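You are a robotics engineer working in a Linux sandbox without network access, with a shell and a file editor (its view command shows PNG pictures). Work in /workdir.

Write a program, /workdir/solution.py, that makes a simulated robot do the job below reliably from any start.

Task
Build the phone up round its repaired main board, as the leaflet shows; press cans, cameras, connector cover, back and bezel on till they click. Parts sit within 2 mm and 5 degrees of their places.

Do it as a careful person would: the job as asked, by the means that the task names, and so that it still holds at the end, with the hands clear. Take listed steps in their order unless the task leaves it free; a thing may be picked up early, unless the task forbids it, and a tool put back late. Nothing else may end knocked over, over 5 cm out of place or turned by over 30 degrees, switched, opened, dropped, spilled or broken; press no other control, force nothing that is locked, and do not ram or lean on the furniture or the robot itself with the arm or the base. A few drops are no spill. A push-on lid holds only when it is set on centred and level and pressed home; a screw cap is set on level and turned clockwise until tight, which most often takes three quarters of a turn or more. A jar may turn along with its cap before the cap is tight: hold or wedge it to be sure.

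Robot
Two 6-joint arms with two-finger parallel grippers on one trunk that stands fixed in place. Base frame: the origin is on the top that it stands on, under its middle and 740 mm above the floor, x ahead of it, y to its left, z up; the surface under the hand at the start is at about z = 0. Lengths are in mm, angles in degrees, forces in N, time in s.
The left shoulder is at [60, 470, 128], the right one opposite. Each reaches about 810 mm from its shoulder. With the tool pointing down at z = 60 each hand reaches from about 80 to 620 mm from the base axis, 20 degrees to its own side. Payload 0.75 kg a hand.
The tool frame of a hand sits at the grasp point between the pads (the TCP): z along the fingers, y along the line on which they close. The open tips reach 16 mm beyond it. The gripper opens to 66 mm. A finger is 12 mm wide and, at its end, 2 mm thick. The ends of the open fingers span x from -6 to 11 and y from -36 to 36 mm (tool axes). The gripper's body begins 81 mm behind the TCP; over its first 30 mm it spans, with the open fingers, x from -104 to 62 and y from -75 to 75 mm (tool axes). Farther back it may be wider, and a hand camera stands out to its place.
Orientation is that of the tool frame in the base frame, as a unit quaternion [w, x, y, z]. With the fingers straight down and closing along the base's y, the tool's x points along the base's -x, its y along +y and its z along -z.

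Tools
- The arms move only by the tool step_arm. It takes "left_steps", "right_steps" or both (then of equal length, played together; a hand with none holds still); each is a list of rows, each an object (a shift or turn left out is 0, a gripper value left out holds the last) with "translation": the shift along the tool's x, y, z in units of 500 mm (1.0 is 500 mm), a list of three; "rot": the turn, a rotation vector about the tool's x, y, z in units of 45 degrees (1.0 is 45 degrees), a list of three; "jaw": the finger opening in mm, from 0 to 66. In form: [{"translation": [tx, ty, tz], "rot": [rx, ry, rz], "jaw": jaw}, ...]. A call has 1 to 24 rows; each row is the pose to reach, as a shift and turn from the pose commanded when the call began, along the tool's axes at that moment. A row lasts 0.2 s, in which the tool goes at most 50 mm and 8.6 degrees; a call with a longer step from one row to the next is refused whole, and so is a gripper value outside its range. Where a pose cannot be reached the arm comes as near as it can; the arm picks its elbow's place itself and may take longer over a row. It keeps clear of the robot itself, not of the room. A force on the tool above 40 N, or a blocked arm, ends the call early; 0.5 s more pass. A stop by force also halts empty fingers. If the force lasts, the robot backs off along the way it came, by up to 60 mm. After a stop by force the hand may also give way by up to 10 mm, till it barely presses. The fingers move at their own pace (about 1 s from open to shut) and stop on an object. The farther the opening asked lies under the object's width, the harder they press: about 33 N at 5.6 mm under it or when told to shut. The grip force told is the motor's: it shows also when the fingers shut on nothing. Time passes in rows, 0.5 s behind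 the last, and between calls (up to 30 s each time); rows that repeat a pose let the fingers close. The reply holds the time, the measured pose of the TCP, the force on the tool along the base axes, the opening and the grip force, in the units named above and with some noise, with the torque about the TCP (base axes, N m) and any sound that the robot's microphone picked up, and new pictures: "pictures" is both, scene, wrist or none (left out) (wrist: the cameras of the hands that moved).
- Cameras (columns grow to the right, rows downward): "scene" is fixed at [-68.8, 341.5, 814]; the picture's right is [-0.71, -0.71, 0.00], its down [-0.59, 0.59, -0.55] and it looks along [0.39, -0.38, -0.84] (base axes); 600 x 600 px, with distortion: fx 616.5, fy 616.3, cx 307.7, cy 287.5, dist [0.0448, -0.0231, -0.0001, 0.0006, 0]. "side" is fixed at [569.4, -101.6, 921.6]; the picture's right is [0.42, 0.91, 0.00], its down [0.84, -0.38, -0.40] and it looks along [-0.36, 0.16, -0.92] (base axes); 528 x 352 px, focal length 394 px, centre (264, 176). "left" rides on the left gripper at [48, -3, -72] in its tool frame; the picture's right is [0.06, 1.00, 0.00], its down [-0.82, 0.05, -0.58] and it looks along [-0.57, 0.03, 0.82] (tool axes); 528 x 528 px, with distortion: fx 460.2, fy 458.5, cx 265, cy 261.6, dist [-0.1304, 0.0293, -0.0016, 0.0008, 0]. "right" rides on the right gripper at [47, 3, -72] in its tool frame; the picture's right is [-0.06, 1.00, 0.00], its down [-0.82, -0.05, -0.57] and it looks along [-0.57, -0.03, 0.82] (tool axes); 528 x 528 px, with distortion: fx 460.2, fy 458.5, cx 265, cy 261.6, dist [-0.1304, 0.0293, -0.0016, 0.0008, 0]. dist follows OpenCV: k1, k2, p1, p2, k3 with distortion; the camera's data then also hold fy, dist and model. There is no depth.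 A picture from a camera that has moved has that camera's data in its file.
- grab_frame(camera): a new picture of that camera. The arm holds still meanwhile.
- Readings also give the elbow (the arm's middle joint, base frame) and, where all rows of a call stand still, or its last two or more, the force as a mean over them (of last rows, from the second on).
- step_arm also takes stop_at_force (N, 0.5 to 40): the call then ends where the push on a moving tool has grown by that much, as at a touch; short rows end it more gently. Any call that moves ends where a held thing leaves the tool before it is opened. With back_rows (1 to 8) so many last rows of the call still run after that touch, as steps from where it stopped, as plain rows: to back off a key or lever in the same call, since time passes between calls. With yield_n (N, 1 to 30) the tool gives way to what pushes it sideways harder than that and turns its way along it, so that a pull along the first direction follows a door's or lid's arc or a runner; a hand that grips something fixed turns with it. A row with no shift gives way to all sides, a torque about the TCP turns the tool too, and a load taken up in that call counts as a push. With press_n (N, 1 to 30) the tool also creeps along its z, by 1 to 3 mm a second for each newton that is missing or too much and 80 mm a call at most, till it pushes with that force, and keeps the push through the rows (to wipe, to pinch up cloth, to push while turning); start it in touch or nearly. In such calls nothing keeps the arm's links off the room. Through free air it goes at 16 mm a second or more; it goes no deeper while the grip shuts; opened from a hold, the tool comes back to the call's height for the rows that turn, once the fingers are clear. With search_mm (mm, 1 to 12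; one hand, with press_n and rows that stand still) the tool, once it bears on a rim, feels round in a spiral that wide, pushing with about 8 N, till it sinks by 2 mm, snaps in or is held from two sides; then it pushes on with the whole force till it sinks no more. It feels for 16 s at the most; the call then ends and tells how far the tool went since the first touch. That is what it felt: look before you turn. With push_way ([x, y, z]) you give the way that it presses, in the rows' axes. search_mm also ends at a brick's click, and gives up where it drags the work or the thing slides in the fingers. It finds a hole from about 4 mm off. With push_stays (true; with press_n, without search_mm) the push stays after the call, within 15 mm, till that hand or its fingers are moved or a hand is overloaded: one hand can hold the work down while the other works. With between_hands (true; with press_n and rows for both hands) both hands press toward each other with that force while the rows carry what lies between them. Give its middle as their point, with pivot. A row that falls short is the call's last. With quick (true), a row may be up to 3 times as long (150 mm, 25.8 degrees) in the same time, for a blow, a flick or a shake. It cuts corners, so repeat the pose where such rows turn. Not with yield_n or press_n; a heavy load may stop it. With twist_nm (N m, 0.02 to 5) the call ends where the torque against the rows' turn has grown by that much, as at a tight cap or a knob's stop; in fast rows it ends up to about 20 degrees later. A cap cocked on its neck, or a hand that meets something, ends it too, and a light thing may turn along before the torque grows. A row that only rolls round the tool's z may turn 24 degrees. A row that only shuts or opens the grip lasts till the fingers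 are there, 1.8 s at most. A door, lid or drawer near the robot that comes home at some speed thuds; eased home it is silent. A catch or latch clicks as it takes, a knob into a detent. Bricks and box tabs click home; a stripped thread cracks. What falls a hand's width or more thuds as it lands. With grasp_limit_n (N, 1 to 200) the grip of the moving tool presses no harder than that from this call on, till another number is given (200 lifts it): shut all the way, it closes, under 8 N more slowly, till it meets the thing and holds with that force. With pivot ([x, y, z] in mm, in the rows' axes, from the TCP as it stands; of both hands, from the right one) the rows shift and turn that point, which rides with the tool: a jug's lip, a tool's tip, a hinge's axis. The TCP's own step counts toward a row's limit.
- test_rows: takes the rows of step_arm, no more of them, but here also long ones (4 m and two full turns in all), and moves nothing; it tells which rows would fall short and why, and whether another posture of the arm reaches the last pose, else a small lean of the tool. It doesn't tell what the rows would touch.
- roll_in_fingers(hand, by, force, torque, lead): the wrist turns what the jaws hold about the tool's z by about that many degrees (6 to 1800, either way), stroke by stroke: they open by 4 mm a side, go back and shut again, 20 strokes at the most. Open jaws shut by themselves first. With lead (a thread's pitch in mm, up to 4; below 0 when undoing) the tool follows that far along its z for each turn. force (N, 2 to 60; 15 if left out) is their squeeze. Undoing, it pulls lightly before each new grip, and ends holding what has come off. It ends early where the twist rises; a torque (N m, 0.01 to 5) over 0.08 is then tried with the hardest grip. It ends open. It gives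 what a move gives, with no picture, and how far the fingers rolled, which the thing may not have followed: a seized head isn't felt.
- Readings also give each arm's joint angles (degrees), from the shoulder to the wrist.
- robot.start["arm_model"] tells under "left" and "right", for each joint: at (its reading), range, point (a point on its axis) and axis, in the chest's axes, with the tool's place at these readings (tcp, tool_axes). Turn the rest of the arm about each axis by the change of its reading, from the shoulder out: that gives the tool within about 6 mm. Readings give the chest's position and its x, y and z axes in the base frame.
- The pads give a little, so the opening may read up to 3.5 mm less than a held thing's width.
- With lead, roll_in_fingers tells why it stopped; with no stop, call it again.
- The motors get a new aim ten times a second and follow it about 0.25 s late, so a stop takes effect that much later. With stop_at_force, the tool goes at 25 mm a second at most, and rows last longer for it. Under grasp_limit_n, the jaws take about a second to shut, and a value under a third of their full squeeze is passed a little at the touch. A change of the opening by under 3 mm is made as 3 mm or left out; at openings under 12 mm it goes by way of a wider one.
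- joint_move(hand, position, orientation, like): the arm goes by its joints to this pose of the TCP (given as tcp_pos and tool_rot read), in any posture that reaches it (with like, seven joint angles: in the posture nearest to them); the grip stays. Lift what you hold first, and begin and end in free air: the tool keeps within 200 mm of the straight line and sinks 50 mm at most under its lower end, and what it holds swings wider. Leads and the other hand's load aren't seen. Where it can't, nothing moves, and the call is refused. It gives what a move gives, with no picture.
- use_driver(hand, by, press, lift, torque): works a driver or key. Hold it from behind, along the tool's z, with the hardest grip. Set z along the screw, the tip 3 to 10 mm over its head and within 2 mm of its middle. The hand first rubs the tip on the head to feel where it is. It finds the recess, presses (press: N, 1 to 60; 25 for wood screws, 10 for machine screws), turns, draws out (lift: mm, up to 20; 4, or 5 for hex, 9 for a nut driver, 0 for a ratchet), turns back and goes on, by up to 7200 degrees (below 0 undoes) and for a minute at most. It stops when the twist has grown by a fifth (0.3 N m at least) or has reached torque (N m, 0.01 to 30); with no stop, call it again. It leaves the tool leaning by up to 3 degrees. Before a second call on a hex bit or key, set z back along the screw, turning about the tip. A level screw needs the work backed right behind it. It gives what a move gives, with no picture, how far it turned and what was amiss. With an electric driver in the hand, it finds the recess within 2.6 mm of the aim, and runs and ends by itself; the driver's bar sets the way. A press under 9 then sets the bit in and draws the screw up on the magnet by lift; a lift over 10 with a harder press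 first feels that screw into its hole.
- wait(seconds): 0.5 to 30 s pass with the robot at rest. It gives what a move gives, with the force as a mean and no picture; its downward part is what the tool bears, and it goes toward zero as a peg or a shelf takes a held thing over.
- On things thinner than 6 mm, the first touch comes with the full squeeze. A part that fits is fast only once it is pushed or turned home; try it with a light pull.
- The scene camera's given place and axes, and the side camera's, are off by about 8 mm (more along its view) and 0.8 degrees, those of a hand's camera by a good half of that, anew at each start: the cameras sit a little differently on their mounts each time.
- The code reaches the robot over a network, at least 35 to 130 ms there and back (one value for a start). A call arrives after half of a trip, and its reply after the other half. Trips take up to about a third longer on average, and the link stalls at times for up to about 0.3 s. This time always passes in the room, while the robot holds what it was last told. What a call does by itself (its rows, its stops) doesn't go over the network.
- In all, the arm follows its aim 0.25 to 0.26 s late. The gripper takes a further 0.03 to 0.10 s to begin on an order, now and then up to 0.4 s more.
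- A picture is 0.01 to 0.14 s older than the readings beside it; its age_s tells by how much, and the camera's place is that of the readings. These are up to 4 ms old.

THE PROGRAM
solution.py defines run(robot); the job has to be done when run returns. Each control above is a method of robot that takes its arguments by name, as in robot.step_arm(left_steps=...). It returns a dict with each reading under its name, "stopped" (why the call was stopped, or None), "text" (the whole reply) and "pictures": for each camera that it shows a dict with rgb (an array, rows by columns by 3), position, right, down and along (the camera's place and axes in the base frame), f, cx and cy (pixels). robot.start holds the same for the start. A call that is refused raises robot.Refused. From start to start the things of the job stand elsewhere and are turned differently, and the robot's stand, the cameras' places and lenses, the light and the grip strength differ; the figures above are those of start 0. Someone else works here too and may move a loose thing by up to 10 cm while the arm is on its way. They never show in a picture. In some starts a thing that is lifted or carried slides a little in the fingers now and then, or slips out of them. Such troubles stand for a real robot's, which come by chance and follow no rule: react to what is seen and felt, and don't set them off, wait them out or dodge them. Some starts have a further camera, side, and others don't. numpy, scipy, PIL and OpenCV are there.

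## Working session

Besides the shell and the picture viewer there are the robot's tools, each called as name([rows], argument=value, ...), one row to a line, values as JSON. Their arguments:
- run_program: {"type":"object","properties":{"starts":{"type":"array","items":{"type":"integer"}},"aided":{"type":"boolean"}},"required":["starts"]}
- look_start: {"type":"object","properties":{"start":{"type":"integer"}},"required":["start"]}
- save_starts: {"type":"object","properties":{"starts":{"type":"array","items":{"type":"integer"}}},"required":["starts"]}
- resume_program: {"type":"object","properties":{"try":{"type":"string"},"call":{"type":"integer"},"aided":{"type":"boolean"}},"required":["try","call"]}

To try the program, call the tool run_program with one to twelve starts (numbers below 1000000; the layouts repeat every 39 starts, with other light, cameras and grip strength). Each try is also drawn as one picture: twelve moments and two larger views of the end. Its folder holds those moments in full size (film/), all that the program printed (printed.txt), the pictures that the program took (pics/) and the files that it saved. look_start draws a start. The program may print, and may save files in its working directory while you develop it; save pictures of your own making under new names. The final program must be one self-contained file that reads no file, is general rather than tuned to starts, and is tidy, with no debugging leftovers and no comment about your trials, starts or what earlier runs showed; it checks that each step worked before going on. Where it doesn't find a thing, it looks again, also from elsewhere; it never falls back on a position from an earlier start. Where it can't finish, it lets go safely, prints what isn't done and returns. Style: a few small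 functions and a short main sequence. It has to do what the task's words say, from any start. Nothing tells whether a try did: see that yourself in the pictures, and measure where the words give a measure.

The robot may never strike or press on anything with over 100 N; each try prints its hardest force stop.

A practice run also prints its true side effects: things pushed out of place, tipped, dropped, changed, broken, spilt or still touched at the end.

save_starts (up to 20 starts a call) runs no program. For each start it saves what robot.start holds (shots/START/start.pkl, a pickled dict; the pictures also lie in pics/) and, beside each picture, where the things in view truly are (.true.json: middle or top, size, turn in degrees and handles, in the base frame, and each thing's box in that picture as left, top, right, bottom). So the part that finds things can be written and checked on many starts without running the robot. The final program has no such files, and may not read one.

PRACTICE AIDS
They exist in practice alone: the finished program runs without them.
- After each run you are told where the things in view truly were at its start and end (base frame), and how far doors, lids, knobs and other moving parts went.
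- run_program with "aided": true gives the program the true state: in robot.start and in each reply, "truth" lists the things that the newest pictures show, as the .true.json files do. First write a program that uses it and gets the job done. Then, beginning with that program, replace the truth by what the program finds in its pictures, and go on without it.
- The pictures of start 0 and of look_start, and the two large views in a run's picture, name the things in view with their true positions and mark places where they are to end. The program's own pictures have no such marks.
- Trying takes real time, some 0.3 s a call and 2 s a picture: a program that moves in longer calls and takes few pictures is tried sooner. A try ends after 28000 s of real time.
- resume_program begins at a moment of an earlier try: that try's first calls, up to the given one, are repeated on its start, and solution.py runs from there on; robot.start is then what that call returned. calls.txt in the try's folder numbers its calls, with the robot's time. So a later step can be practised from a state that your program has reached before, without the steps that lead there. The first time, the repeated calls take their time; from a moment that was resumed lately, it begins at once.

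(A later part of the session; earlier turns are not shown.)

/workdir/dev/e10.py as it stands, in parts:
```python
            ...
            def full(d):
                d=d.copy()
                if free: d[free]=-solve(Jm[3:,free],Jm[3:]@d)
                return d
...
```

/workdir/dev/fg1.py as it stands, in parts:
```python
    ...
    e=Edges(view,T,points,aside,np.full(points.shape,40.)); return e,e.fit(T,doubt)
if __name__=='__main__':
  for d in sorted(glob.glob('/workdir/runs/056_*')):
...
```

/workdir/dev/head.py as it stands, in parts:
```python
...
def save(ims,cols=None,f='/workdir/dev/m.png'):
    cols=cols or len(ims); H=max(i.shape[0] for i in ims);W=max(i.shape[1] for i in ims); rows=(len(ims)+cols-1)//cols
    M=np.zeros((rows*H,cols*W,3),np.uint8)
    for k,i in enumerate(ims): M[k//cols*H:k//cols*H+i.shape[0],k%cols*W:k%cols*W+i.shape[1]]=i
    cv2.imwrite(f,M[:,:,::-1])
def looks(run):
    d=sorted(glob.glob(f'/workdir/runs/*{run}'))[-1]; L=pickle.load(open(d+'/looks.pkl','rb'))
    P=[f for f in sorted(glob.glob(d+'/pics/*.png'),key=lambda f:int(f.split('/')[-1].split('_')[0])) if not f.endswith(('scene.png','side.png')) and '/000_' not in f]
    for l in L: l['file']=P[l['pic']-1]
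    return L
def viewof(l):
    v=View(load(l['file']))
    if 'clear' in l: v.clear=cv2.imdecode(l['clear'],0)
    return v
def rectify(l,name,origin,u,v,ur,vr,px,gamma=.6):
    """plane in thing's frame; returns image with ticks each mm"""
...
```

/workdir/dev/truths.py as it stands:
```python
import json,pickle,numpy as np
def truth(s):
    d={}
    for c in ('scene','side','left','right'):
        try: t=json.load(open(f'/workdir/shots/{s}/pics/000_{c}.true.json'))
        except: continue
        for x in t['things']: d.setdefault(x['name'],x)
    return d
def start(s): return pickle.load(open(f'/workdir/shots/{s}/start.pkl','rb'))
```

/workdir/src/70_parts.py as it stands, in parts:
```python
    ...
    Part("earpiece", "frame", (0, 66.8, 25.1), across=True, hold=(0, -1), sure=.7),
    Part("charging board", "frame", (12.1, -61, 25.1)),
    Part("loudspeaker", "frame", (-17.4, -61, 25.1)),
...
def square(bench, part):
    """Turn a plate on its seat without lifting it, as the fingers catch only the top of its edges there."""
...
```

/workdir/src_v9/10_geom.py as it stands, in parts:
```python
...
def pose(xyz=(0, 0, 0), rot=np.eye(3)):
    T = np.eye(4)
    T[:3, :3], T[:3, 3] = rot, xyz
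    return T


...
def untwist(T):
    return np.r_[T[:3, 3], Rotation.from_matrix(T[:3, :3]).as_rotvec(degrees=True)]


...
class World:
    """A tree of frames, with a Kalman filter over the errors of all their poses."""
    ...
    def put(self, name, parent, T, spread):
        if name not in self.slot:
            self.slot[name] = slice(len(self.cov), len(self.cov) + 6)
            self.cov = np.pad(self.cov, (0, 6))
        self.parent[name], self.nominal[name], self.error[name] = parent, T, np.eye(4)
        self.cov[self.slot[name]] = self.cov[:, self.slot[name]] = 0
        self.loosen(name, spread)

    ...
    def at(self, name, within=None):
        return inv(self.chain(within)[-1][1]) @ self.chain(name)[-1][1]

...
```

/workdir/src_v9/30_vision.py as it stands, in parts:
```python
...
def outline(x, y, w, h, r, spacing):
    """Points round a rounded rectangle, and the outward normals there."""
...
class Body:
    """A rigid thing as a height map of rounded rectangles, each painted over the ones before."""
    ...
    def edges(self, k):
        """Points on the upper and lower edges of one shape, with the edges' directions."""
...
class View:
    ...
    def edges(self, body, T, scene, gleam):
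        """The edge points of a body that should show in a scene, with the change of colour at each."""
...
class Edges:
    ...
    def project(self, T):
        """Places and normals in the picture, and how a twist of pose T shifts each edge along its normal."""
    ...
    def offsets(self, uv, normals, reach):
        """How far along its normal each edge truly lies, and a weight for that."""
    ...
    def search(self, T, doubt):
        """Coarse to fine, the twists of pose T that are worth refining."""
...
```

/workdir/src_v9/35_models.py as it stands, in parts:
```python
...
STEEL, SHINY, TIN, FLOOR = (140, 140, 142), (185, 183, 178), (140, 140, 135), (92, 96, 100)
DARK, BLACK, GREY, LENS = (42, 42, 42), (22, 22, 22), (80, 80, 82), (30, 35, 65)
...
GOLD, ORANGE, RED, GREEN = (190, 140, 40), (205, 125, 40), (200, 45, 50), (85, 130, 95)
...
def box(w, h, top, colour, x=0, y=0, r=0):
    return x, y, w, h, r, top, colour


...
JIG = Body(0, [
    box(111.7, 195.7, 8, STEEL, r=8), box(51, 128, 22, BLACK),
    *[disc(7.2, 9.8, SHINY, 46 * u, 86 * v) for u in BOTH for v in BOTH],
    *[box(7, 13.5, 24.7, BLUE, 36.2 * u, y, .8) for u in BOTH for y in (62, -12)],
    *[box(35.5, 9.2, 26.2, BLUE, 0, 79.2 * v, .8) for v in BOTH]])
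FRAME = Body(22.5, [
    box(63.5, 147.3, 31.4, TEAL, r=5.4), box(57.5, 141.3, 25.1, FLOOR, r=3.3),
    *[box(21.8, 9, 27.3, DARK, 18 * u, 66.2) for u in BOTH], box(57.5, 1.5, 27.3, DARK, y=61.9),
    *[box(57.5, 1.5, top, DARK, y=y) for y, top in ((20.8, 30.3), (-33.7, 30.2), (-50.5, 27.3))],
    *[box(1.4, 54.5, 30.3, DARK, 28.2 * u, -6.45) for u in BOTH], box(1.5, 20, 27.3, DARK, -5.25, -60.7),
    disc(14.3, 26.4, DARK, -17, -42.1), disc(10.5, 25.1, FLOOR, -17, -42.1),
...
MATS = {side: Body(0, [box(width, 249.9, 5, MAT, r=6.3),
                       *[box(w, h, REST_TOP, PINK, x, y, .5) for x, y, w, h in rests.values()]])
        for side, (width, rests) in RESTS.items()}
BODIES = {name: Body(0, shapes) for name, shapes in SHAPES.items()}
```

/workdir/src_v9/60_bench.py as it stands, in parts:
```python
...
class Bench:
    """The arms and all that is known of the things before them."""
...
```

```bash
cd /workdir; ls runs/059_start111/pics | head -3; ls runs/059_start111/pics | wc -l; cat dev/pr1.py | head -40; cat dev/head.py; sed -n 1,264p src/30_vision.py
```

```text
000_left.json
000_left.png
000_right.json
432
from head import *
import re,types
def fake(l):
    b=Bench.__new__(Bench); b.world=World(); b.bodies={'jig':JIG,'frame':FRAME,'left mat':MATS['left'],'right mat':MATS['right'],**BODIES}
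    C=l['camera']; b.world.put('cam',None,C,np.zeros(6))
    for n in b.bodies: b.world.put(n,None,C@l['scene'][n],np.zeros(6))
    b.arm=types.SimpleNamespace(camera='cam'); b.view=viewof(l); return b
P={p.name:p for p in PARTS}
for f in sorted(sum([glob.glob(f'/workdir/runs/{r}*/full.txt') for r in sys.argv[1:]],[])):
    txt=open(f).read().split('\n'); run=f.split('/')[-2]; L=looks(run); seen=set(); force={}
    for i,l in enumerate(txt):
        m=re.search(r'^force (.*) \[(.*)\]',l)
        if m: force[m[1]]=m[2]
        m=re.search(r'placed (.*) on frame \[(.*)\]',l)
        if m and m[1] not in seen and not P[m[1]].clicks:
            name=m[1]; seen.add(name); no=int([x for x in txt[i-3:i] if x.startswith('  v')][-1].split()[0][1:])
            k=[k for k in L if k['no']==no and k['name']==name][0]; b=fake(k); F=b.world.at('frame'); S=F@pose(P[name].seat); C=k['camera']
            fit=b.fit(name,inv(C)@S,np.diag(np.square((1,1,.7,1.5,1.5,2.5)))); o=untwist(inv(S)@C@fit.pose)
            alts=[]
            for d in (1.6,0),(-1.6,0),(0,1.6),(0,-1.6):
                T=resting(b,name,S@flat(*d)); a=b.refit(name,T,lying(T)); alts.append((a.share,untwist(inv(S)@C@a.pose)))
            a=ranked(alts)[0]
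            print(run[:3],run[9:],'%-15s'%name,'%-10s'%force.get(name,''),'%.2f'%fit.share,o.round(1),'| alt %.2f'%a[0],a[1].round(1),'***' if a[0]>fit.share+.08 else '')
import cv2, json, pickle, glob, time, sys
import numpy as np
np.set_printoptions(precision=2,suppress=True,linewidth=200)
sys.path.insert(0,'/workdir/dev')
from truths import truth,start
for _f in sorted(glob.glob('/workdir/src/[0-8]*.py')): exec(compile(open(_f).read(),_f,'exec'))
def load(f):
    j=json.load(open(f[:-4]+'.json')); j['rgb']=cv2.imread(f)[:,:,::-1].copy(); return j
def save(ims,cols=None,f='/workdir/dev/m.png'):
    cols=cols or len(ims); H=max(i.shape[0] for i in ims);W=max(i.shape[1] for i in ims); rows=(len(ims)+cols-1)//cols
    M=np.zeros((rows*H,cols*W,3),np.uint8)
    for k,i in enumerate(ims): M[k//cols*H:k//cols*H+i.shape[0],k%cols*W:k%cols*W+i.shape[1]]=i
    cv2.imwrite(f,M[:,:,::-1])
def looks(run):
    d=sorted(glob.glob(f'/workdir/runs/*{run}'))[-1]; L=pickle.load(open(d+'/looks.pkl','rb'))
    P=[f for f in sorted(glob.glob(d+'/pics/*.png'),key=lambda f:int(f.split('/')[-1].split('_')[0])) if not f.endswith(('scene.png','side.png')) and '/000_' not in f]
    for l in L: l['file']=P[l['pic']-1]
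    return L
def viewof(l):
    v=View(load(l['file']))
    if 'clear' in l: v.clear=cv2.imdecode(l['clear'],0)
    return v
def rectify(l,name,origin,u,v,ur,vr,px,gamma=.6):
    """plane in thing's frame; returns image with ticks each mm"""
    V=View(load(l['file'])); U,W=np.meshgrid(np.arange(*ur,1/px),np.arange(*vr,1/px))
    P=np.array(origin)+U[...,None]*np.array(u)+W[...,None]*np.array(v)
    im=cv2.remap(load(l['file'])['rgb'],V.pixels(carry(l['scene'][name],P)).astype(np.float32),None,cv2.INTER_CUBIC)
    im=(255*(im/im.max())**gamma).astype(np.uint8)
    for a in range(int(np.ceil(ur[0])),int(ur[1])+1): x=int((a-ur[0])*px); cv2.line(im,(x,0),(x,9 if a%5==0 else 4),(255,0,0),1)
    for a in range(int(np.ceil(vr[0])),int(vr[1])+1): y=int((a-vr[0])*px); cv2.line(im,(0,y),(9 if a%5==0 else 4,y),(255,0,0),1)
    return im


# ---------------------------------------------------------------- seeing

EDGE_NOISE = 1.2  # pixels
PLAN_CELL = 3


def outline(x, y, w, h, r, spacing):
    """Points round a rounded rectangle, and the outward normals there."""
    points, normals = [], []
    for k, (u, v) in enumerate([(1, 1), (-1, 1), (-1, -1), (1, -1)]):
        corner = np.array([u * (w / 2 - r), v * (h / 2 - r)])
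        n = int(np.ceil(r * 1.57 / spacing))
        a = np.pi / 2 * (k + (np.arange(n) + .5) / max(n, 1))
        arc = np.c_[np.cos(a), np.sin(a)]
        out = np.array([(0, 1), (-1, 0), (0, -1), (1, 0)][k])
        length = (h if k % 2 else w) - 2 * r
        n = int(round(length / spacing))
        along = np.outer((np.arange(n) + .5) / max(n, 1) * length, (-out[1], out[0]))
        points += [corner + r * arc, corner + r * out + along]
        normals += [arc, np.tile(out, (n, 1))]
    return np.vstack(points) + (x, y), np.vstack(normals)


class Body:
    """A rigid thing as a height map of rounded rectangles, each painted over the ones before."""
    CELL = .1

    def __init__(self, bottom, shapes):
        self.bottom, self.shapes = bottom, shapes
        self.tops = np.array([-np.inf] + [s[5] for s in shapes])
        self.colours = np.array([(0, 0, 0)] + [s[6] for s in shapes], float)
        self.metal = np.array([False] + [s[6] in METALS for s in shapes])
        self.flank = np.array([1] + [np.nan if s[6] == TIN else .8 for s in shapes])  # tin sides mirror the ground
        self.half = np.max([np.abs(s[:2]) + np.array(s[2:4]) / 2 for s in shapes], 0) + 1
        self.map = np.zeros((2 * self.half / self.CELL).astype(int)[::-1], np.uint8)
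        for k, shape in enumerate(shapes, 1):
            rim = (outline(*shape[:5], self.CELL)[0] + self.half) / self.CELL
            cv2.fillConvexPoly(self.map, rim.astype(np.int32), k)
        self.crown = self.tops[self.at(lattice((5, 5), 2.5)[..., :2])].max()  # what a fingertip on its middle meets
        self.levels = np.unique(np.r_[self.tops[1:], np.arange(bottom, self.tops.max(), .3)])[::-1]
        self.points, self.tangents = map(np.vstack, zip(*map(self.edges, range(len(shapes)))))

    def at(self, xy):
        cell = ((xy + self.half) / self.CELL).astype(int)
        return self.map[cell[..., 1].clip(0, len(self.map) - 1), cell[..., 0].clip(0, self.map.shape[1] - 1)]

    def edges(self, k):
        """Points on the upper and lower edges of one shape, with the edges' directions."""
        shape = self.shapes[k]
        size = max(shape[2:4])
        xy, out = outline(*shape[:5], np.clip(size / 40, min(size / 8, .7), 3))
        inner, outer = self.at(xy - .2 * out), self.at(xy + .2 * out)
        high = np.maximum(self.tops[inner], self.tops[outer])
        low = np.minimum(self.tops[inner], self.tops[outer]).clip(self.bottom)
        own = (inner == k + 1) & (outer <= k)
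        step = own & (high - low > .3)
        tangent = np.c_[-out[:, 1], out[:, 0], 0 * high]
        return np.r_[np.c_[xy, high][own], np.c_[xy, low][step]], np.r_[tangent[own], tangent[step]]

    def cast(self, T, rays, gleam):
        """Depth and colour where the camera's rays meet this body, whose pose in the camera is T."""
        eye, rays = inv(T)[:3, 3], rays @ T[:3, :3]
        depth, colour = np.full(len(rays), np.inf), np.zeros((len(rays), 3))
        t = (self.levels - eye[2]) / np.minimum(rays[:, 2:], -1e-3)
        ends = eye[:2] + t[:, [0, -1], None] * rays[:, None, :2]
        near = np.flatnonzero(((ends.min(1) < self.half) & (ends.max(1) > -self.half)).all(1) & (t[:, 0] > 0))
        shape = self.at(eye[:2] + t[near, :, None] * rays[near, None, :2])
        inside = self.tops[shape] >= self.levels
        hit = np.flatnonzero(inside.any(1))
        level = inside[hit].argmax(1)
        shape = shape[hit, level]
        on_flank = self.tops[shape] > self.levels[level]
        shade = np.where(on_flank, self.flank[shape], np.where(self.metal[shape], gleam, 1))
        depth[near[hit]], colour[near[hit]] = t[near[hit], level], self.colours[shape] * shade[:, None]
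        return depth, colour.clip(0, 250)


class View:
    """One picture. A scene is a list of bodies, each with its pose in the camera."""

    def __init__(self, picture):
        self.rgb = cv2.GaussianBlur(picture["rgb"].astype(np.float32), (0, 0), .7)
        self.f = np.array([picture["f"], picture.get("fy", picture["f"])])
        self.centre = np.array([picture["cx"], picture["cy"]])
        self.dist = picture.get("dist", np.zeros(5))
        axes = np.array([picture["right"], picture["down"], picture["along"]]).T
        self.given = pose(picture["position"], Rotation.from_matrix(axes).as_matrix())
        self.clear = np.zeros(self.rgb.shape[:2], np.uint8)
        self.clear[4:-4, 4:-4] = 1

    def pixels(self, points):
        k1, k2, p1, p2, k3 = self.dist
        x, y = np.moveaxis(points[..., :2] / np.maximum(points[..., 2:], 1e-3), -1, 0).clip(-1.2, 1.2)
        r = x * x + y * y
        radial = 1 + r * (k1 + r * (k2 + r * k3))
        return np.stack([x * radial + 2 * p1 * x * y + p2 * (r + 2 * x * x),
                         y * radial + 2 * p2 * x * y + p1 * (r + 2 * y * y)], -1) * self.f + self.centre

    def sample(self, uv, blur=0):
        image = cv2.GaussianBlur(self.rgb, (0, 0), blur) if blur else self.rgb
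        return cv2.remap(image, uv.astype(np.float32), None, cv2.INTER_LINEAR)

    def shows(self, uv):
        return self.clear[uv[..., 1].clip(0, len(self.clear) - 1).astype(int),
                          uv[..., 0].clip(0, self.clear.shape[1] - 1).astype(int)] > 0

    def edges(self, body, T, scene, gleam):
        """The edge points of a body that should show in a scene, with the change of colour at each."""
        points, tangents = carry(T, body.points), body.tangents @ T[:3, :3].T
        shown = self.shows(self.pixels(points))
        points, aside = points[shown], self.aside(points[shown], tangents[shown])
        rays = np.r_[points + 1.3 * aside, points - 1.3 * aside] / np.tile(points[:, 2:], (2, 1))
        depth, colour = np.full(len(rays), np.inf), np.tile(np.array(TABLE, float), (len(rays), 1))
        for other, P in scene:
            d, c = other.cast(P, rays, gleam)
            colour[d < depth], depth = c[d < depth], np.minimum(d, depth)
        ahead, behind = colour.reshape(2, -1, 3)
        contrast = norm(unit(ahead) - unit(behind), axis=1) + np.abs(np.log(ahead.sum(1) / behind.sum(1)))
        good = (norm(ahead - behind, axis=1) > 22) & (contrast > .25)
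        good &= np.abs(depth.reshape(2, -1).min(0) - points[:, 2]) < 1 + points[:, 2] / 150
        return Edges(self, T, points[good], aside[good], (ahead - behind)[good])

    def aside(self, points, tangents):
        """A step of one pixel across each edge."""
        return unit(np.cross(points, tangents)) * points[:, 2:] / self.f[0]

    def spot(self, camera, pattern, middle, reach):
        """Poses at which a pattern may lie flat within reach of a point, each with its score."""
        filled = np.where(self.clear[..., None], self.rgb, np.median(self.rgb[::4, ::4], (0, 1))).astype(np.float32)
        filled = tints(cv2.GaussianBlur(filled, (0, 0), .4 * PLAN_CELL * self.f[0] / norm(camera[:3, 3] - middle)))
        spread, finds = int(reach / PLAN_CELL), []
        grid = lattice(np.array(pattern.shape[1::-1]) + 2 * spread, PLAN_CELL)
        for yaw in np.arange(-180, 180, 5):
            uv = self.pixels(carry(np.float32(inv(camera) @ flat(*middle, yaw)), grid))
            plan = cv2.remap(filled, np.float32(uv), None, cv2.INTER_LINEAR, borderMode=cv2.BORDER_REPLICATE)
            _, best, _, cell = cv2.minMaxLoc(cv2.matchTemplate(plan, pattern, cv2.TM_CCOEFF_NORMED))
            finds.append((best, flat(*middle, yaw) @ flat(*(np.array(cell) - spread) * PLAN_CELL)))
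        return [b for a, b, c in zip(finds[-1:] + finds, finds, finds[1:] + finds) if b[0] >= max(a[0], c[0])]


def ranked(scored):
    return sorted(scored, key=lambda pair: -pair[0])


def best_of(scored):
    return ranked(scored)[0][1]


def tints(rgb):
    """Brightness and two colour differences, which a change of light shifts but hardly stretches."""
    return np.log(rgb + 15) @ np.float32([[.1, .1, .1], [-1, 1, 0], [-.5, -.5, 1]]).T


def lattice(size, scale):
    x, y = ((np.arange(n) - (n - 1) / 2) * scale for n in size)
    return np.float32(np.dstack([*np.meshgrid(x, y), np.zeros(size[::-1])]))


def plan_of(things):
    """Bodies at their poses on the table, seen from straight above; the first is the largest."""
    size = (2 * (things[0][0].half + 5) / PLAN_CELL).astype(int)
    grid = lattice(3 * size, PLAN_CELL / 3)
    image = np.tile(np.float32(TABLE), (*grid.shape[:2], 1))
    for body, T in things:
        shape = body.at(carry(inv(T), grid)[..., :2])
        image[shape > 0] = body.colours[shape[shape > 0]]
    return tints(cv2.resize(cv2.GaussianBlur(image, (0, 0), 1.5), size, interpolation=cv2.INTER_AREA))


class Edges:
    """Edge points of one thing, in its own frame, to be matched to a picture."""

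    def __init__(self, view, T, points, aside, change):
        self.view, self.change = view, change
        self.points, self.aside = carry(inv(T), points), aside @ T[:3, :3]

    def project(self, T):
        """Places and normals in the picture, and how a twist of pose T shifts each edge along its normal."""
        def pixels(P):
            return self.view.pixels(carry(P, self.points))
        uv = pixels(T)
        normals = unit(self.view.pixels(carry(T, self.points + self.aside)) - uv)
        return uv, normals, np.stack([((pixels(T @ twist(e / 100)) - uv) * normals).sum(1) * 100
                                      for e in np.eye(6)], 1)

    def offsets(self, uv, normals, reach):
        """How far along its normal each edge truly lies, and a weight for that."""
        line = uv[:, None] + np.arange(-reach - 1, reach + 1.1, .5)[:, None] * normals[:, None]
        value = (self.view.sample(line) * unit(self.change)[:, None]).sum(2)
        slope = (value[:, 2:] - value[:, :-2]) * self.view.shows(line[:, 1:-1])
        steps = np.arange(-reach, reach + .1, .5)
        before, middle, after = slope[:, :-2], slope[:, 1:-1], slope[:, 2:]
        peaks = np.where((middle > before) & (middle >= after) & (before * after != 0), middle, 0)
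        best = (np.sqrt(peaks.clip(0)) * np.exp(-(steps / reach) ** 2 / 2)).argmax(1)
        a, b, c, peak = (x[np.arange(len(uv)), best] for x in (before, middle, after, peaks))
        fine = .25 * (a - c) / np.minimum(a - 2 * b + c, -1e-6)
        return steps[best] + fine.clip(-.3, .3), ((peak - 2) / 6).clip(0, 1)

    def scores(self, T, moves, blur):
        """For each twist of pose T, how well the colours on both sides of the edges match."""
        some = np.linspace(0, len(self.points) - 1, min(len(self.points), 150)).astype(int)
        points, aside, change = self.points[some], self.aside[some] * blur, self.change[some]
        turned = T[:3, :3] @ Rotation.from_rotvec(moves[:, 3:], degrees=True).as_matrix()
        uv = self.view.pixels(np.float32(np.r_[points + aside, points - aside]) @ np.float32(turned).mT
                              + np.float32(carry(T, moves[:, None, :3])))
        ahead, behind = np.split(self.view.sample(uv, blur / 2), 2, axis=1)
        along = ((ahead - behind) * unit(change)).sum(2)
        across = norm(ahead - behind - along[..., None] * unit(change), axis=2)
        seen = np.logical_and(*np.split(self.view.shows(uv), 2, axis=1))
        return (np.tanh(2 * (along - across * (along > 0)) / norm(change, axis=1).clip(40)) * seen).mean(1)

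    def search(self, T, doubt):
        """Coarse to fine, the twists of pose T that are worth refining."""
        random, J = np.random.default_rng(0), self.project(T)[2]
        scatter = np.sqrt(((J @ doubt) * J).sum(1).mean())
        if scatter < 1.2:
            return []

        def draw(cov, count):
            return random.normal(size=(count, 6)) @ np.linalg.cholesky(cov).T
        blur = np.clip(scatter / 3, 1.5, 7)
        moves = 1.3 * draw(doubt, int(np.clip(30 * scatter ** 2, 200, 3000)))
        for _ in range(2 if scatter < 4 else 5):
            odds = self.scores(T, moves, blur) - .002 * ((moves @ inv(doubt)) * moves).sum(1)
            best = moves[np.argsort(-odds)[:16]]
            near = inv(inv(doubt) + 6 * J.T @ J / len(J) / blur ** 2)
            moves, blur = np.r_[best, np.repeat(best, 20, 0) + draw(near, 320)], max(1.5, blur * .7)
        return best[[0, 3, 9]]

    def align(self, T, doubt, move, reaches):
        """Refine a twist of pose T by least squares."""
        prior = inv(doubt)
        for reach in reaches:
            uv, normals, J = self.project(T @ twist(move))
            (offset, weight), step = self.offsets(uv, normals, reach), np.zeros(6)
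            noise = EDGE_NOISE ** 2 * max(1, len(uv) / 150)
            for _ in range(4):
                miss = offset - J @ step
                w = weight / (1 + (4 * miss / reach) ** 2) ** 2 / noise
                information = J.T @ (J * w[:, None])
                step = solve(information + prior, J.T @ (w * offset) - prior @ move)
            move = move + step
        met = (weight > .1) * np.exp(-(miss / 1.2) ** 2)
        share = met.sum() / max(self.view.shows(uv).sum(), .6 * len(uv))
        return Fit(T @ twist(move), share, move, information, prior @ move)

    def fit(self, T, doubt):
        if len(self.points) < 12:
            return Fit(T, np.nan)
        fits = [self.align(T, doubt, move, (4, 3, 2)) for move in (np.zeros(6), *self.search(T, doubt))]
        best = max(fits, key=lambda fit: fit.share - .002 * fit.move @ fit.pull)
        return self.align(T, doubt, best.move, (2, 2))


@dataclass
class Fit:
    """A pose in a picture, the share of edges that met there, and how firmly and which way they pull on it."""
    pose: np.ndarray
    share: float
    move: np.ndarray = None
    information: np.ndarray = None
    pull: np.ndarray = None
```

```bash
cd /workdir/dev; cat > cb1.py <<'E'
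from head import *
import re
ims=[]
for run in ['059_start107','059_start111','059_start116','059_start120','059_start113','059_start109']:
    txt=open(f'/workdir/runs/{run}/full.txt').read().split('\n')
    i=next(i for i,l in enumerate(txt) if re.search('placed charging|charging board is not',l))
    no=int([x for x in txt[:i] if x.startswith('  v')][-1].split()[0][1:])
    k=[k for k in looks(run) if k['no']==no and k['name']=='charging board'][0]
    im=rectify(k,'frame',(12.1,-61,26.0),(1,0,0),(0,-1,0),(-22,22),(-15,15),12)
    for (x,y,w,h,r,top,c) in BODIES['charging board'].shapes[:1]:
        for p in outline(x,y,w,h,r,1.5)[0]: cv2.circle(im,(int((p[0]+22)*12),int((15-p[1])*12)),1,(255,255,0),-1)
    cv2.putText(im,run,(10,30),0,.7,(255,0,0),2); ims.append(im)
save(ims,3)
E
python3 cb1.py
```

```text
(no output)
```

View /workdir/dev/m.png

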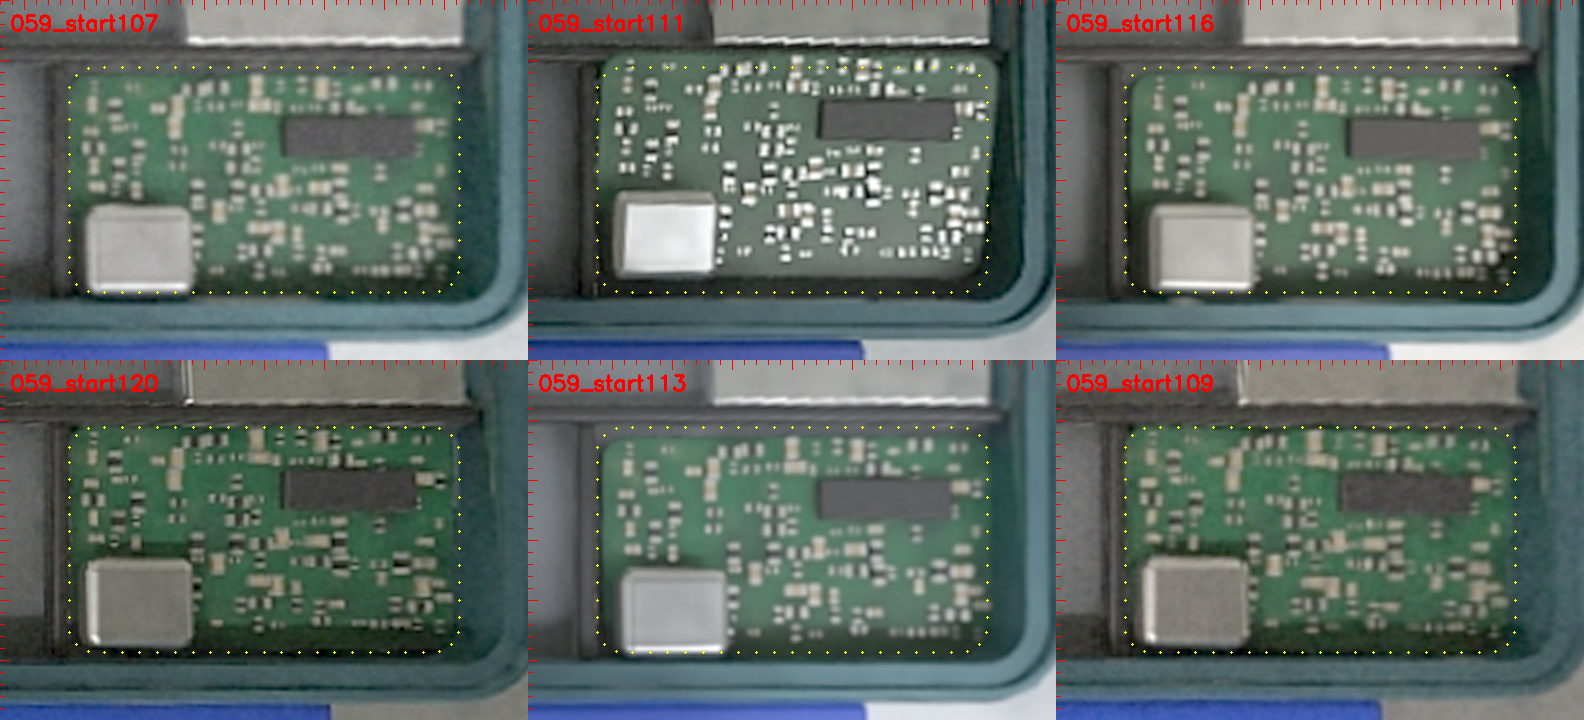

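```bash
cd /workdir/dev; cat > cb2.py <<'E'
from head import *
import re,types
def fake(l):
    b=Bench.__new__(Bench); b.world=World(); b.bodies={'jig':JIG,'frame':FRAME,'left mat':MATS['left'],'right mat':MATS['right'],**BODIES}
    C=l['camera']; b.world.put('cam',None,C,np.zeros(6))
    for n in b.bodies: b.world.put(n,None,C@l['scene'][n],np.zeros(6))
    b.arm=types.SimpleNamespace(camera='cam'); b.view=viewof(l); return b
K=[]
for f in sorted(glob.glob('/workdir/runs/05[469]*/full.txt')):
    run=f.split('/')[-2]; txt=open(f).read().split('\n')
    i=next((i for i,l in enumerate(txt) if re.search('placed charging|charging board is not',l)),None)
    if i is None or run=='059_start111': continue
    no=int([x for x in txt[:i] if x.startswith('  v')][-1].split()[0][1:]); L=[k for k in looks(run) if k['name']=='charging board']
    k=[k for k in L if k['no']==no][0]; K.append((fake(k),k,fake(L[1]),L[1],fake([k for k in L if k['no']==no-1][0]),[k for k in L if k['no']==no-1][0]))
def test(tag,shapes):
    B=Body(0,shapes); R=[]
    for b,k,b1,k1,b2,k2 in K:
        for x in b,b1,b2: x.bodies['charging board']=B
        S=b.world.at('frame')@pose((12.1,-61,25.1)); C=k['camera']
        fit=b.fit('charging board',inv(C)@S,np.diag(np.square((1,1,.7,1.5,1.5,2.5)))); o=untwist(inv(S)@C@fit.pose)
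        f1=b1.fit('charging board',k1['pose'],k1['doubt']); f2=b2.fit('charging board',k2['pose'],k2['doubt'])
        R.append([fit.share,f1.share,f2.share,*o])
    R=np.array(R); print('%-26s'%tag,'seat',np.sort(R[:,0])[[0,1,2,len(R)//2]],'rest',np.sort(R[:,1])[[0,len(R)//2]],'held',np.sort(R[:,2])[[0,len(R)//2]],'mean',R[:,3:].mean(0),'sd',R[:,3:].std(0))
if __name__=='__main__':
  for g in (85,130,95),(60,110,75),(45,95,60),(40,100,55):
    for c in DARK,(60,60,62),GREY:
        test(f'{g}{c}',[box(32.5,18.7,.9,g,r=2.2),box(8.5,6.8,3.5,SHINY,-11,-5.2,1),box(11.1,4,1.2,c,7,4.1)])
E
time python3 cb2.py
```

```text
(85, 130, 95)(42, 42, 42)  seat [0.41 0.43 0.44 0.53] rest [0.72 0.81] held [0.42 0.56] mean [-0.   -0.09 -0.23 -0.11  0.11 -0.51] sd [0.25 0.25 0.13 0.13 0.29 0.9 ]
(85, 130, 95)(60, 60, 62)  seat [0.41 0.43 0.44 0.53] rest [0.72 0.81] held [0.42 0.56] mean [-0.01 -0.1  -0.22 -0.11  0.08 -0.45] sd [0.24 0.27 0.13 0.13 0.27 0.85]
(85, 130, 95)(80, 80, 82)  seat [0.43 0.44 0.44 0.53] rest [0.73 0.82] held [0.43 0.56] mean [-0.01 -0.14 -0.23 -0.12  0.07 -0.61] sd [0.24 0.23 0.12 0.13 0.28 0.63]
(60, 110, 75)(42, 42, 42)  seat [0.37 0.39 0.42 0.49] rest [0.72 0.81] held [0.43 0.55] mean [-0.08  0.04 -0.12  0.12  0.15 -0.41] sd [0.26 0.31 0.09 0.21 0.32 0.82]
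(60, 110, 75)(60, 60, 62)  seat [0.39 0.39 0.42 0.49] rest [0.73 0.81] held [0.43 0.55] mean [-0.09  0.05 -0.1   0.12  0.15 -0.3 ] sd [0.27 0.32 0.1  0.23 0.32 0.78]
(60, 110, 75)(80, 80, 82)  seat [0.38 0.38 0.38 0.48] rest [0.68 0.79] held [0.34 0.49] mean [-0.12  0.16 -0.06  0.21  0.12  0.15] sd [0.28 0.3  0.11 0.24 0.31 0.72]
(45, 95, 60)(42, 42, 42)   seat [0.38 0.39 0.4  0.48] rest [0.72 0.81] held [0.46 0.56] mean [-0.08 -0.02 -0.12  0.07  0.17 -0.51] sd [0.25 0.3  0.1  0.2  0.31 0.67]
(45, 95, 60)(60, 60, 62)   seat [0.37 0.38 0.39 0.48] rest [0.73 0.82] held [0.46 0.57] mean [-0.07  0.01 -0.12  0.11  0.25 -0.41] sd [0.26 0.29 0.12 0.26 0.32 0.73]
(45, 95, 60)(80, 80, 82)   seat [0.33 0.35 0.35 0.43] rest [0.64 0.74] held [0.35 0.46] mean [-0.02  0.19 -0.02  0.1   0.17  0.52] sd [0.28 0.37 0.13 0.28 0.31 1.12]
(40, 100, 55)(42, 42, 42)  seat [0.39 0.39 0.4  0.47] rest [0.73 0.81] held [0.45 0.56] mean [-0.08 -0.06 -0.13  0.06  0.19 -0.57] sd [0.25 0.28 0.09 0.2  0.28 0.72]
(40, 100, 55)(60, 60, 62)  seat [0.37 0.37 0.37 0.47] rest [0.72 0.82] held [0.45 0.55] mean [-0.08  0.01 -0.12  0.04  0.21 -0.46] sd [0.26 0.3  0.11 0.2  0.29 0.64]
(40, 100, 55)(80, 80, 82)  seat [0.29 0.33 0.33 0.41] rest [0.65 0.74] held [0.35 0.44] mean [ 0.02  0.19 -0.01  0.13  0.19  0.46] sd [0.24 0.36 0.13 0.26 0.27 1.08]
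real	3m15.551s
user	3m6.219s
sys	0m5.881s
```

```bash
cd /workdir/dev; grep -h -A14 "== confirm.*charging" ../runs/0[45]*/full.txt | grep "charging board  \|^confirm" | cut -c1-100 | head -30; cat > cb3.py <<'E'
from cb2 import *
ims=[]
for b,k,*_ in K[::5][:6]:
    S=b.world.at('frame')@pose((12.1,-61,25.1)); C=k['camera']; T=inv(C)@S
    fit=b.fit('charging board',T,np.diag(np.square((1,1,.7,1.5,1.5,2.5))))
    scene=[(b.bodies[o],b.world.at(o,'cam')) for o in b.bodies if o!='charging board']+[(BODIES['charging board'],fit.pose)]
    e=b.view.edges(BODIES['charging board'],fit.pose,scene,1.35); uv,n,_=e.project(fit.pose); d,w=e.offsets(uv,n,2)
    x0,y0=(uv.min(0)-14).astype(int); Z=4
    im=cv2.resize(np.clip(255*(b.view.rgb[y0:y0+170,x0:x0+130]/255)**.65,0,255).astype(np.uint8),None,fx=Z,fy=Z,interpolation=cv2.INTER_CUBIC)
    for p,dd,ww in zip(uv,d,w):
        q=tuple(np.round((p-(x0,y0)+.5)*Z-.5).astype(int)); col=(0,255,0) if ww>.1 and abs(dd)<.6 else (255,255,0) if ww>.1 and abs(dd)<1.2 else (255,0,255) if ww>.1 else (255,0,0)
        cv2.circle(im,q,1,col,-1)
    im=im[::-1,::-1].copy(); cv2.putText(im,'%.2f'%fit.share,(10,30),0,.7,(255,0,0),2); ims.append(im)
save(ims,3)
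E
python3 cb3.py
```

```text
  v116 charging board   n 237 share 0.73 [-0.31 -0.07 -0.06 -0.21  0.37  0.03] sd [1.55 1.54 0.58 5.
  v116 charging board   n 237 share 0.73 [-0.32 -0.07 -0.06 -0.23  0.38  0.06] sd [1.66 1.66 0.58 5.
  v117 charging board   n 237 share 0.71 [-0.02  0.02 -0.03  0.12  0.19 -0.  ] sd [0.15 0.13 0.52 0.
  v117 charging board   n 237 share 0.73 [-0.08  0.02 -0.02  0.11  0.31 -0.  ] sd [0.62 0.61 0.52 0.
confirm charging board True [291. -11.  25.] -> [290.7 -10.6  25.4] tilt 0 t=876
  v116 charging board   n 199 share 0.80 [-0.21 -0.52 -0.09 -0.72  0.31  0.87] sd [1.52 1.52 0.55 5.
  v117 charging board   n 230 share 0.76 [-0.07  0.06 -0.15 -0.06  0.17  0.06] sd [0.15 0.14 0.5  0.
  v117 charging board   n 230 share 0.76 [-0.11  0.11 -0.11  0.09  0.17  0.05] sd [0.62 0.62 0.5  0.
confirm charging board True [246. -64.  25.] -> [246.6 -64.4  25.4] tilt 0 t=857
  v070 charging board   n 182 share 0.59 [-0.68  0.62 -0.   -0.43  0.25 -6.7 ] sd [1.54 1.54 0.57 5.
  v070 charging board   n 182 share 0.59 [-0.69  0.62 -0.01 -0.44  0.1  -6.7 ] sd [1.65 1.65 0.57 5.
  v071 charging board   n 224 share 0.49 [ 0.01 -0.01 -0.01 -0.11  0.02 -0.05] sd [0.15 0.15 0.52 0.
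  v071 charging board   n 224 share 0.49 [ 0.03 -0.05 -0.02 -0.03  0.08 -0.12] sd [0.62 0.62 0.52 0.
  v072 charging board   n 210 share 0.57 [-0.02 -0.02  0.06 -0.   -0.17 -0.08] sd [0.12 0.13 0.44 0.
  v074 charging board   n 300 share 0.66 [-0.11  0.26 -0.59  1.19  0.32 -0.2 ] sd [3.5  3.5  2.51 5.
  v074 charging board   n 300 share 0.66 [-0.14  0.31 -0.69  1.29  0.2  -0.24] sd [3.55 3.55 2.51 5.
  v075 charging board   n 214 share 0.62 [ 0.05 -0.01 -0.01 -0.1   0.26  0.09] sd [0.28 0.49 1.08 0.
  v075 charging board   n 214 share 0.63 [ 0.17 -0.04  0.04 -0.05  0.35  0.08] sd [0.66 0.78 1.08 0.
confirm charging board True [299. -11.  28.] -> [298.7 -10.9  27.5] tilt 17 t=516
  v121 charging board   n 237 share 0.75 [-0.22 -0.56 -0.09 -0.42  0.2   0.05] sd [1.51 1.51 0.54 5.
  v121 charging board   n 237 share 0.75 [-0.22 -0.57 -0.08 -0.44  0.19  0.07] sd [1.63 1.63 0.54 5.
  v122 charging board   n 243 share 0.72 [-0.05  0.03 -0.13 -0.1   0.28  0.04] sd [0.14 0.12 0.48 0.
  v122 charging board   n 243 share 0.72 [-0.09  0.06 -0.12 -0.17  0.33  0.02] sd [0.62 0.61 0.48 0.
confirm charging board True [252. -63.  25.] -> [251.3 -63.   25.3] tilt 0 t=941
```

View /workdir/dev/m.png

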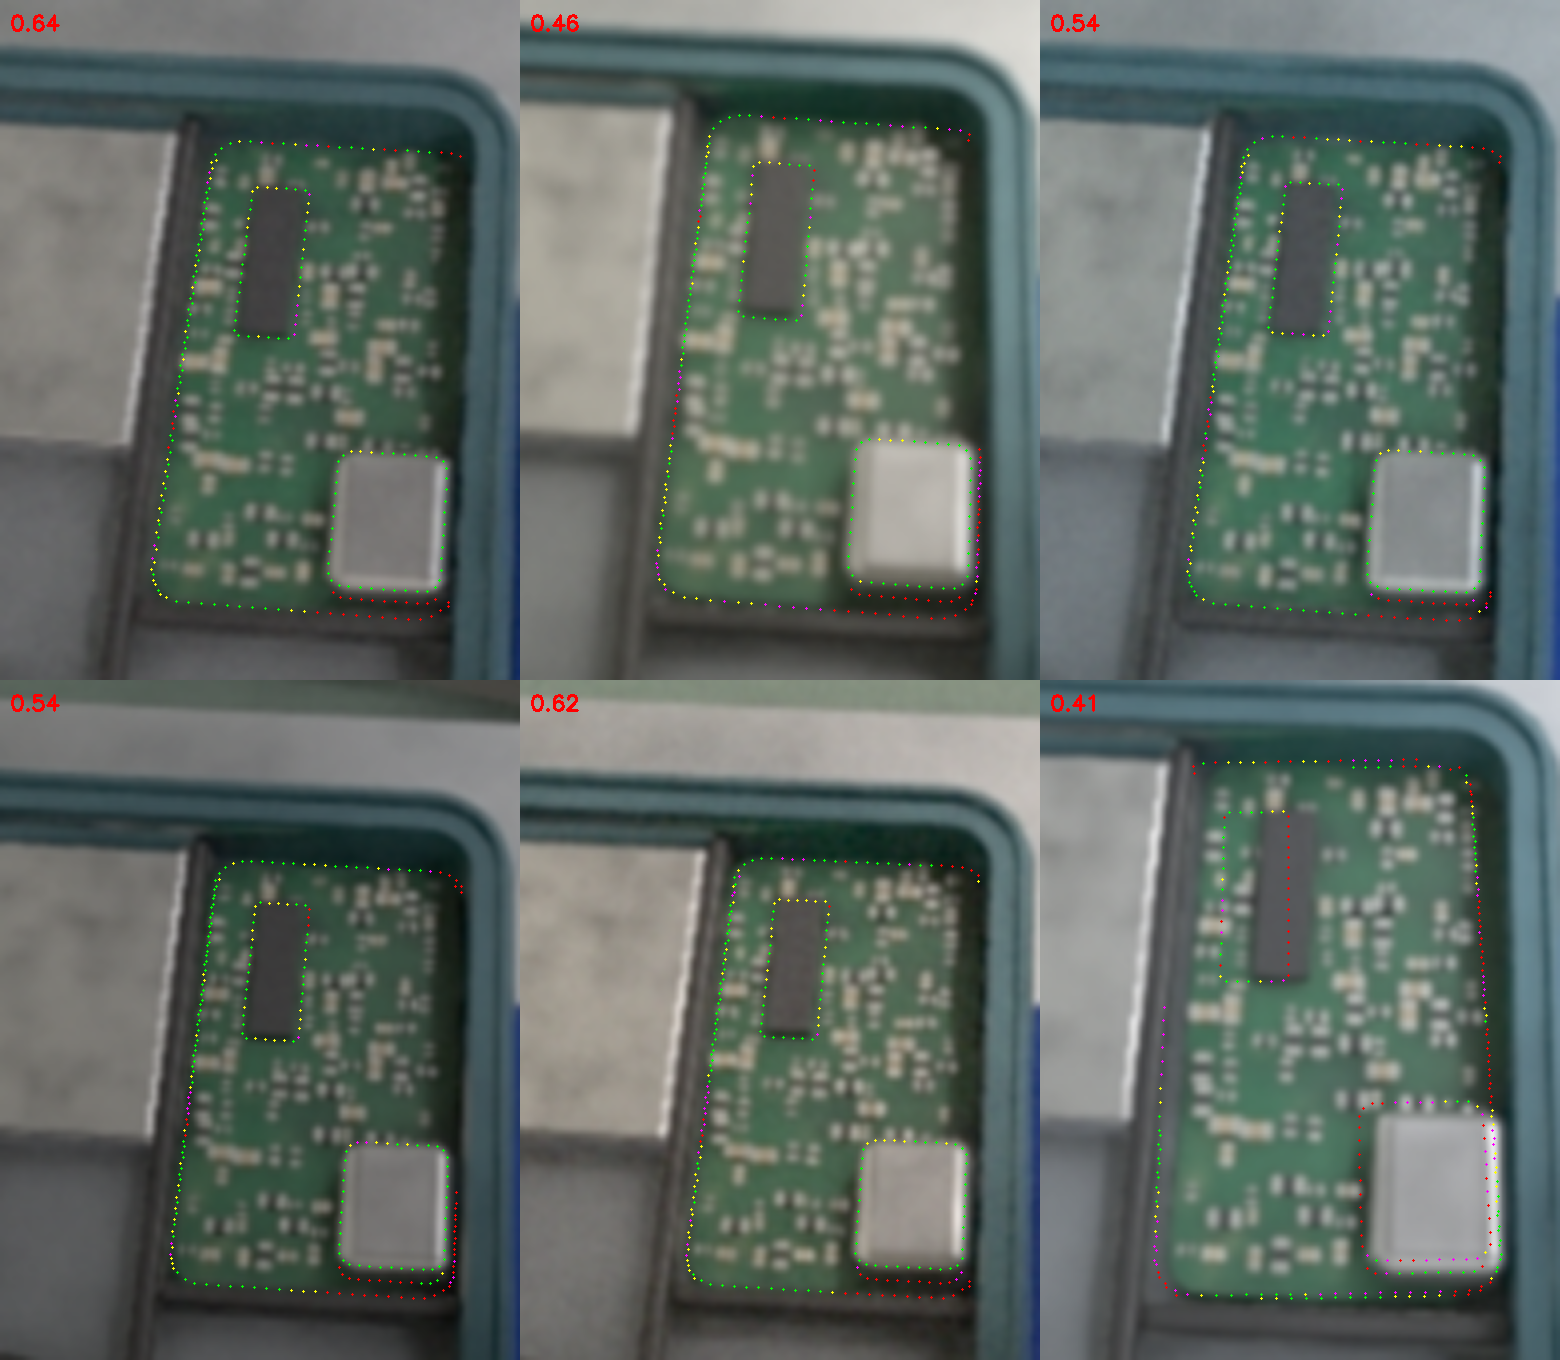

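```bash
cd /workdir/dev; cat > cb4.py <<'E'
from cb2 import *
for tag,sh in dict(
 tin=[box(32.5,18.7,.9,GREEN,r=2.2),box(8.5,6.8,3.5,TIN,-11,-5.2,1),box(11.1,4,1.2,DARK,7,4.1)],
 tin2=[box(32.5,18.7,.9,GREEN,r=2.2),box(8.7,7,3.4,TIN,-11,-5.2,1),box(11.1,3.8,1.2,DARK,7,4.1)],
 tin3=[box(32.5,18.7,.9,GREEN,r=2.2),box(8.5,6.8,3.5,TIN,-11,-5.2,1),box(10.9,3.6,1.2,(60,60,62),7,4.1)],
 tin4=[box(32.3,18.5,.9,GREEN,r=2.2),box(8.5,6.8,3.5,TIN,-11,-5.2,1),box(11.1,4,1.2,DARK,7,4.1)],
 tin5=[box(32.5,18.7,.9,(105,145,110),r=2.2),box(8.5,6.8,3.5,TIN,-11,-5.2,1),box(11.1,4,1.2,DARK,7,4.1)],
 ).items(): test(tag,sh)
E
time python3 cb4.py
```

```text
tin                        seat [0.4  0.43 0.43 0.54] rest [0.71 0.81] held [0.45 0.58] mean [ 0.   -0.09 -0.24 -0.09  0.17 -0.54] sd [0.23 0.26 0.14 0.17 0.23 0.89]
tin2                       seat [0.41 0.42 0.43 0.51] rest [0.73 0.81] held [0.45 0.56] mean [ 0.02 -0.09 -0.23 -0.05  0.22 -0.43] sd [0.23 0.27 0.1  0.15 0.33 0.94]
tin3                       seat [0.4  0.41 0.41 0.5 ] rest [0.71 0.81] held [0.4  0.55] mean [ 0.04 -0.02 -0.22 -0.1   0.22 -0.29] sd [0.24 0.33 0.13 0.19 0.23 1.03]
tin4                       seat [0.5  0.51 0.51 0.57] rest [0.68 0.75] held [0.37 0.55] mean [-0.03 -0.1  -0.19 -0.05 -0.06 -0.46] sd [0.23 0.22 0.09 0.17 0.19 0.53]
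tin5                       seat [0.42 0.44 0.44 0.52] rest [0.71 0.81] held [0.49 0.6 ] mean [ 0.01 -0.11 -0.25 -0.12  0.19 -0.53] sd [0.24 0.28 0.13 0.16 0.24 0.9 ]
real	1m11.219s
user	1m11.310s
sys	0m1.690s
```

```bash
cd /workdir/dev; cat > cb4.py <<'E'
from cb2 import *
for w,h,c in (32.4,18.6,TIN),(32.5,18.5,TIN),(32.3,18.7,TIN),(32.4,18.6,SHINY):
    test(f'{w} {h} {c}',[box(w,h,.9,GREEN,r=2.2),box(8.5,6.8,3.5,c,-11,-5.2,1),box(11.1,4,1.2,DARK,7,4.1)])
E
time python3 cb4.py
```

```text
32.4 18.6 (140, 140, 135)  seat [0.46 0.47 0.48 0.55] rest [0.71 0.79] held [0.42 0.57] mean [-0.   -0.08 -0.24 -0.09  0.09 -0.4 ] sd [0.25 0.28 0.12 0.16 0.23 0.83]
32.5 18.5 (140, 140, 135)  seat [0.48 0.5  0.5  0.56] rest [0.68 0.75] held [0.41 0.57] mean [-0.   -0.1  -0.24 -0.05  0.14 -0.44] sd [0.25 0.22 0.1  0.16 0.22 0.54]
32.3 18.7 (140, 140, 135)  seat [0.4  0.41 0.45 0.55] rest [0.71 0.8 ] held [0.41 0.55] mean [-0.02 -0.08 -0.19 -0.1  -0.03 -0.61] sd [0.21 0.26 0.13 0.19 0.2  0.89]
32.4 18.6 (185, 183, 178)  seat [0.47 0.48 0.48 0.54] rest [0.71 0.79] held [0.39 0.56] mean [-0.01 -0.08 -0.22 -0.11  0.02 -0.4 ] sd [0.24 0.28 0.12 0.14 0.26 0.83]
real	1m3.664s
user	1m2.163s
sys	0m1.896s
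```

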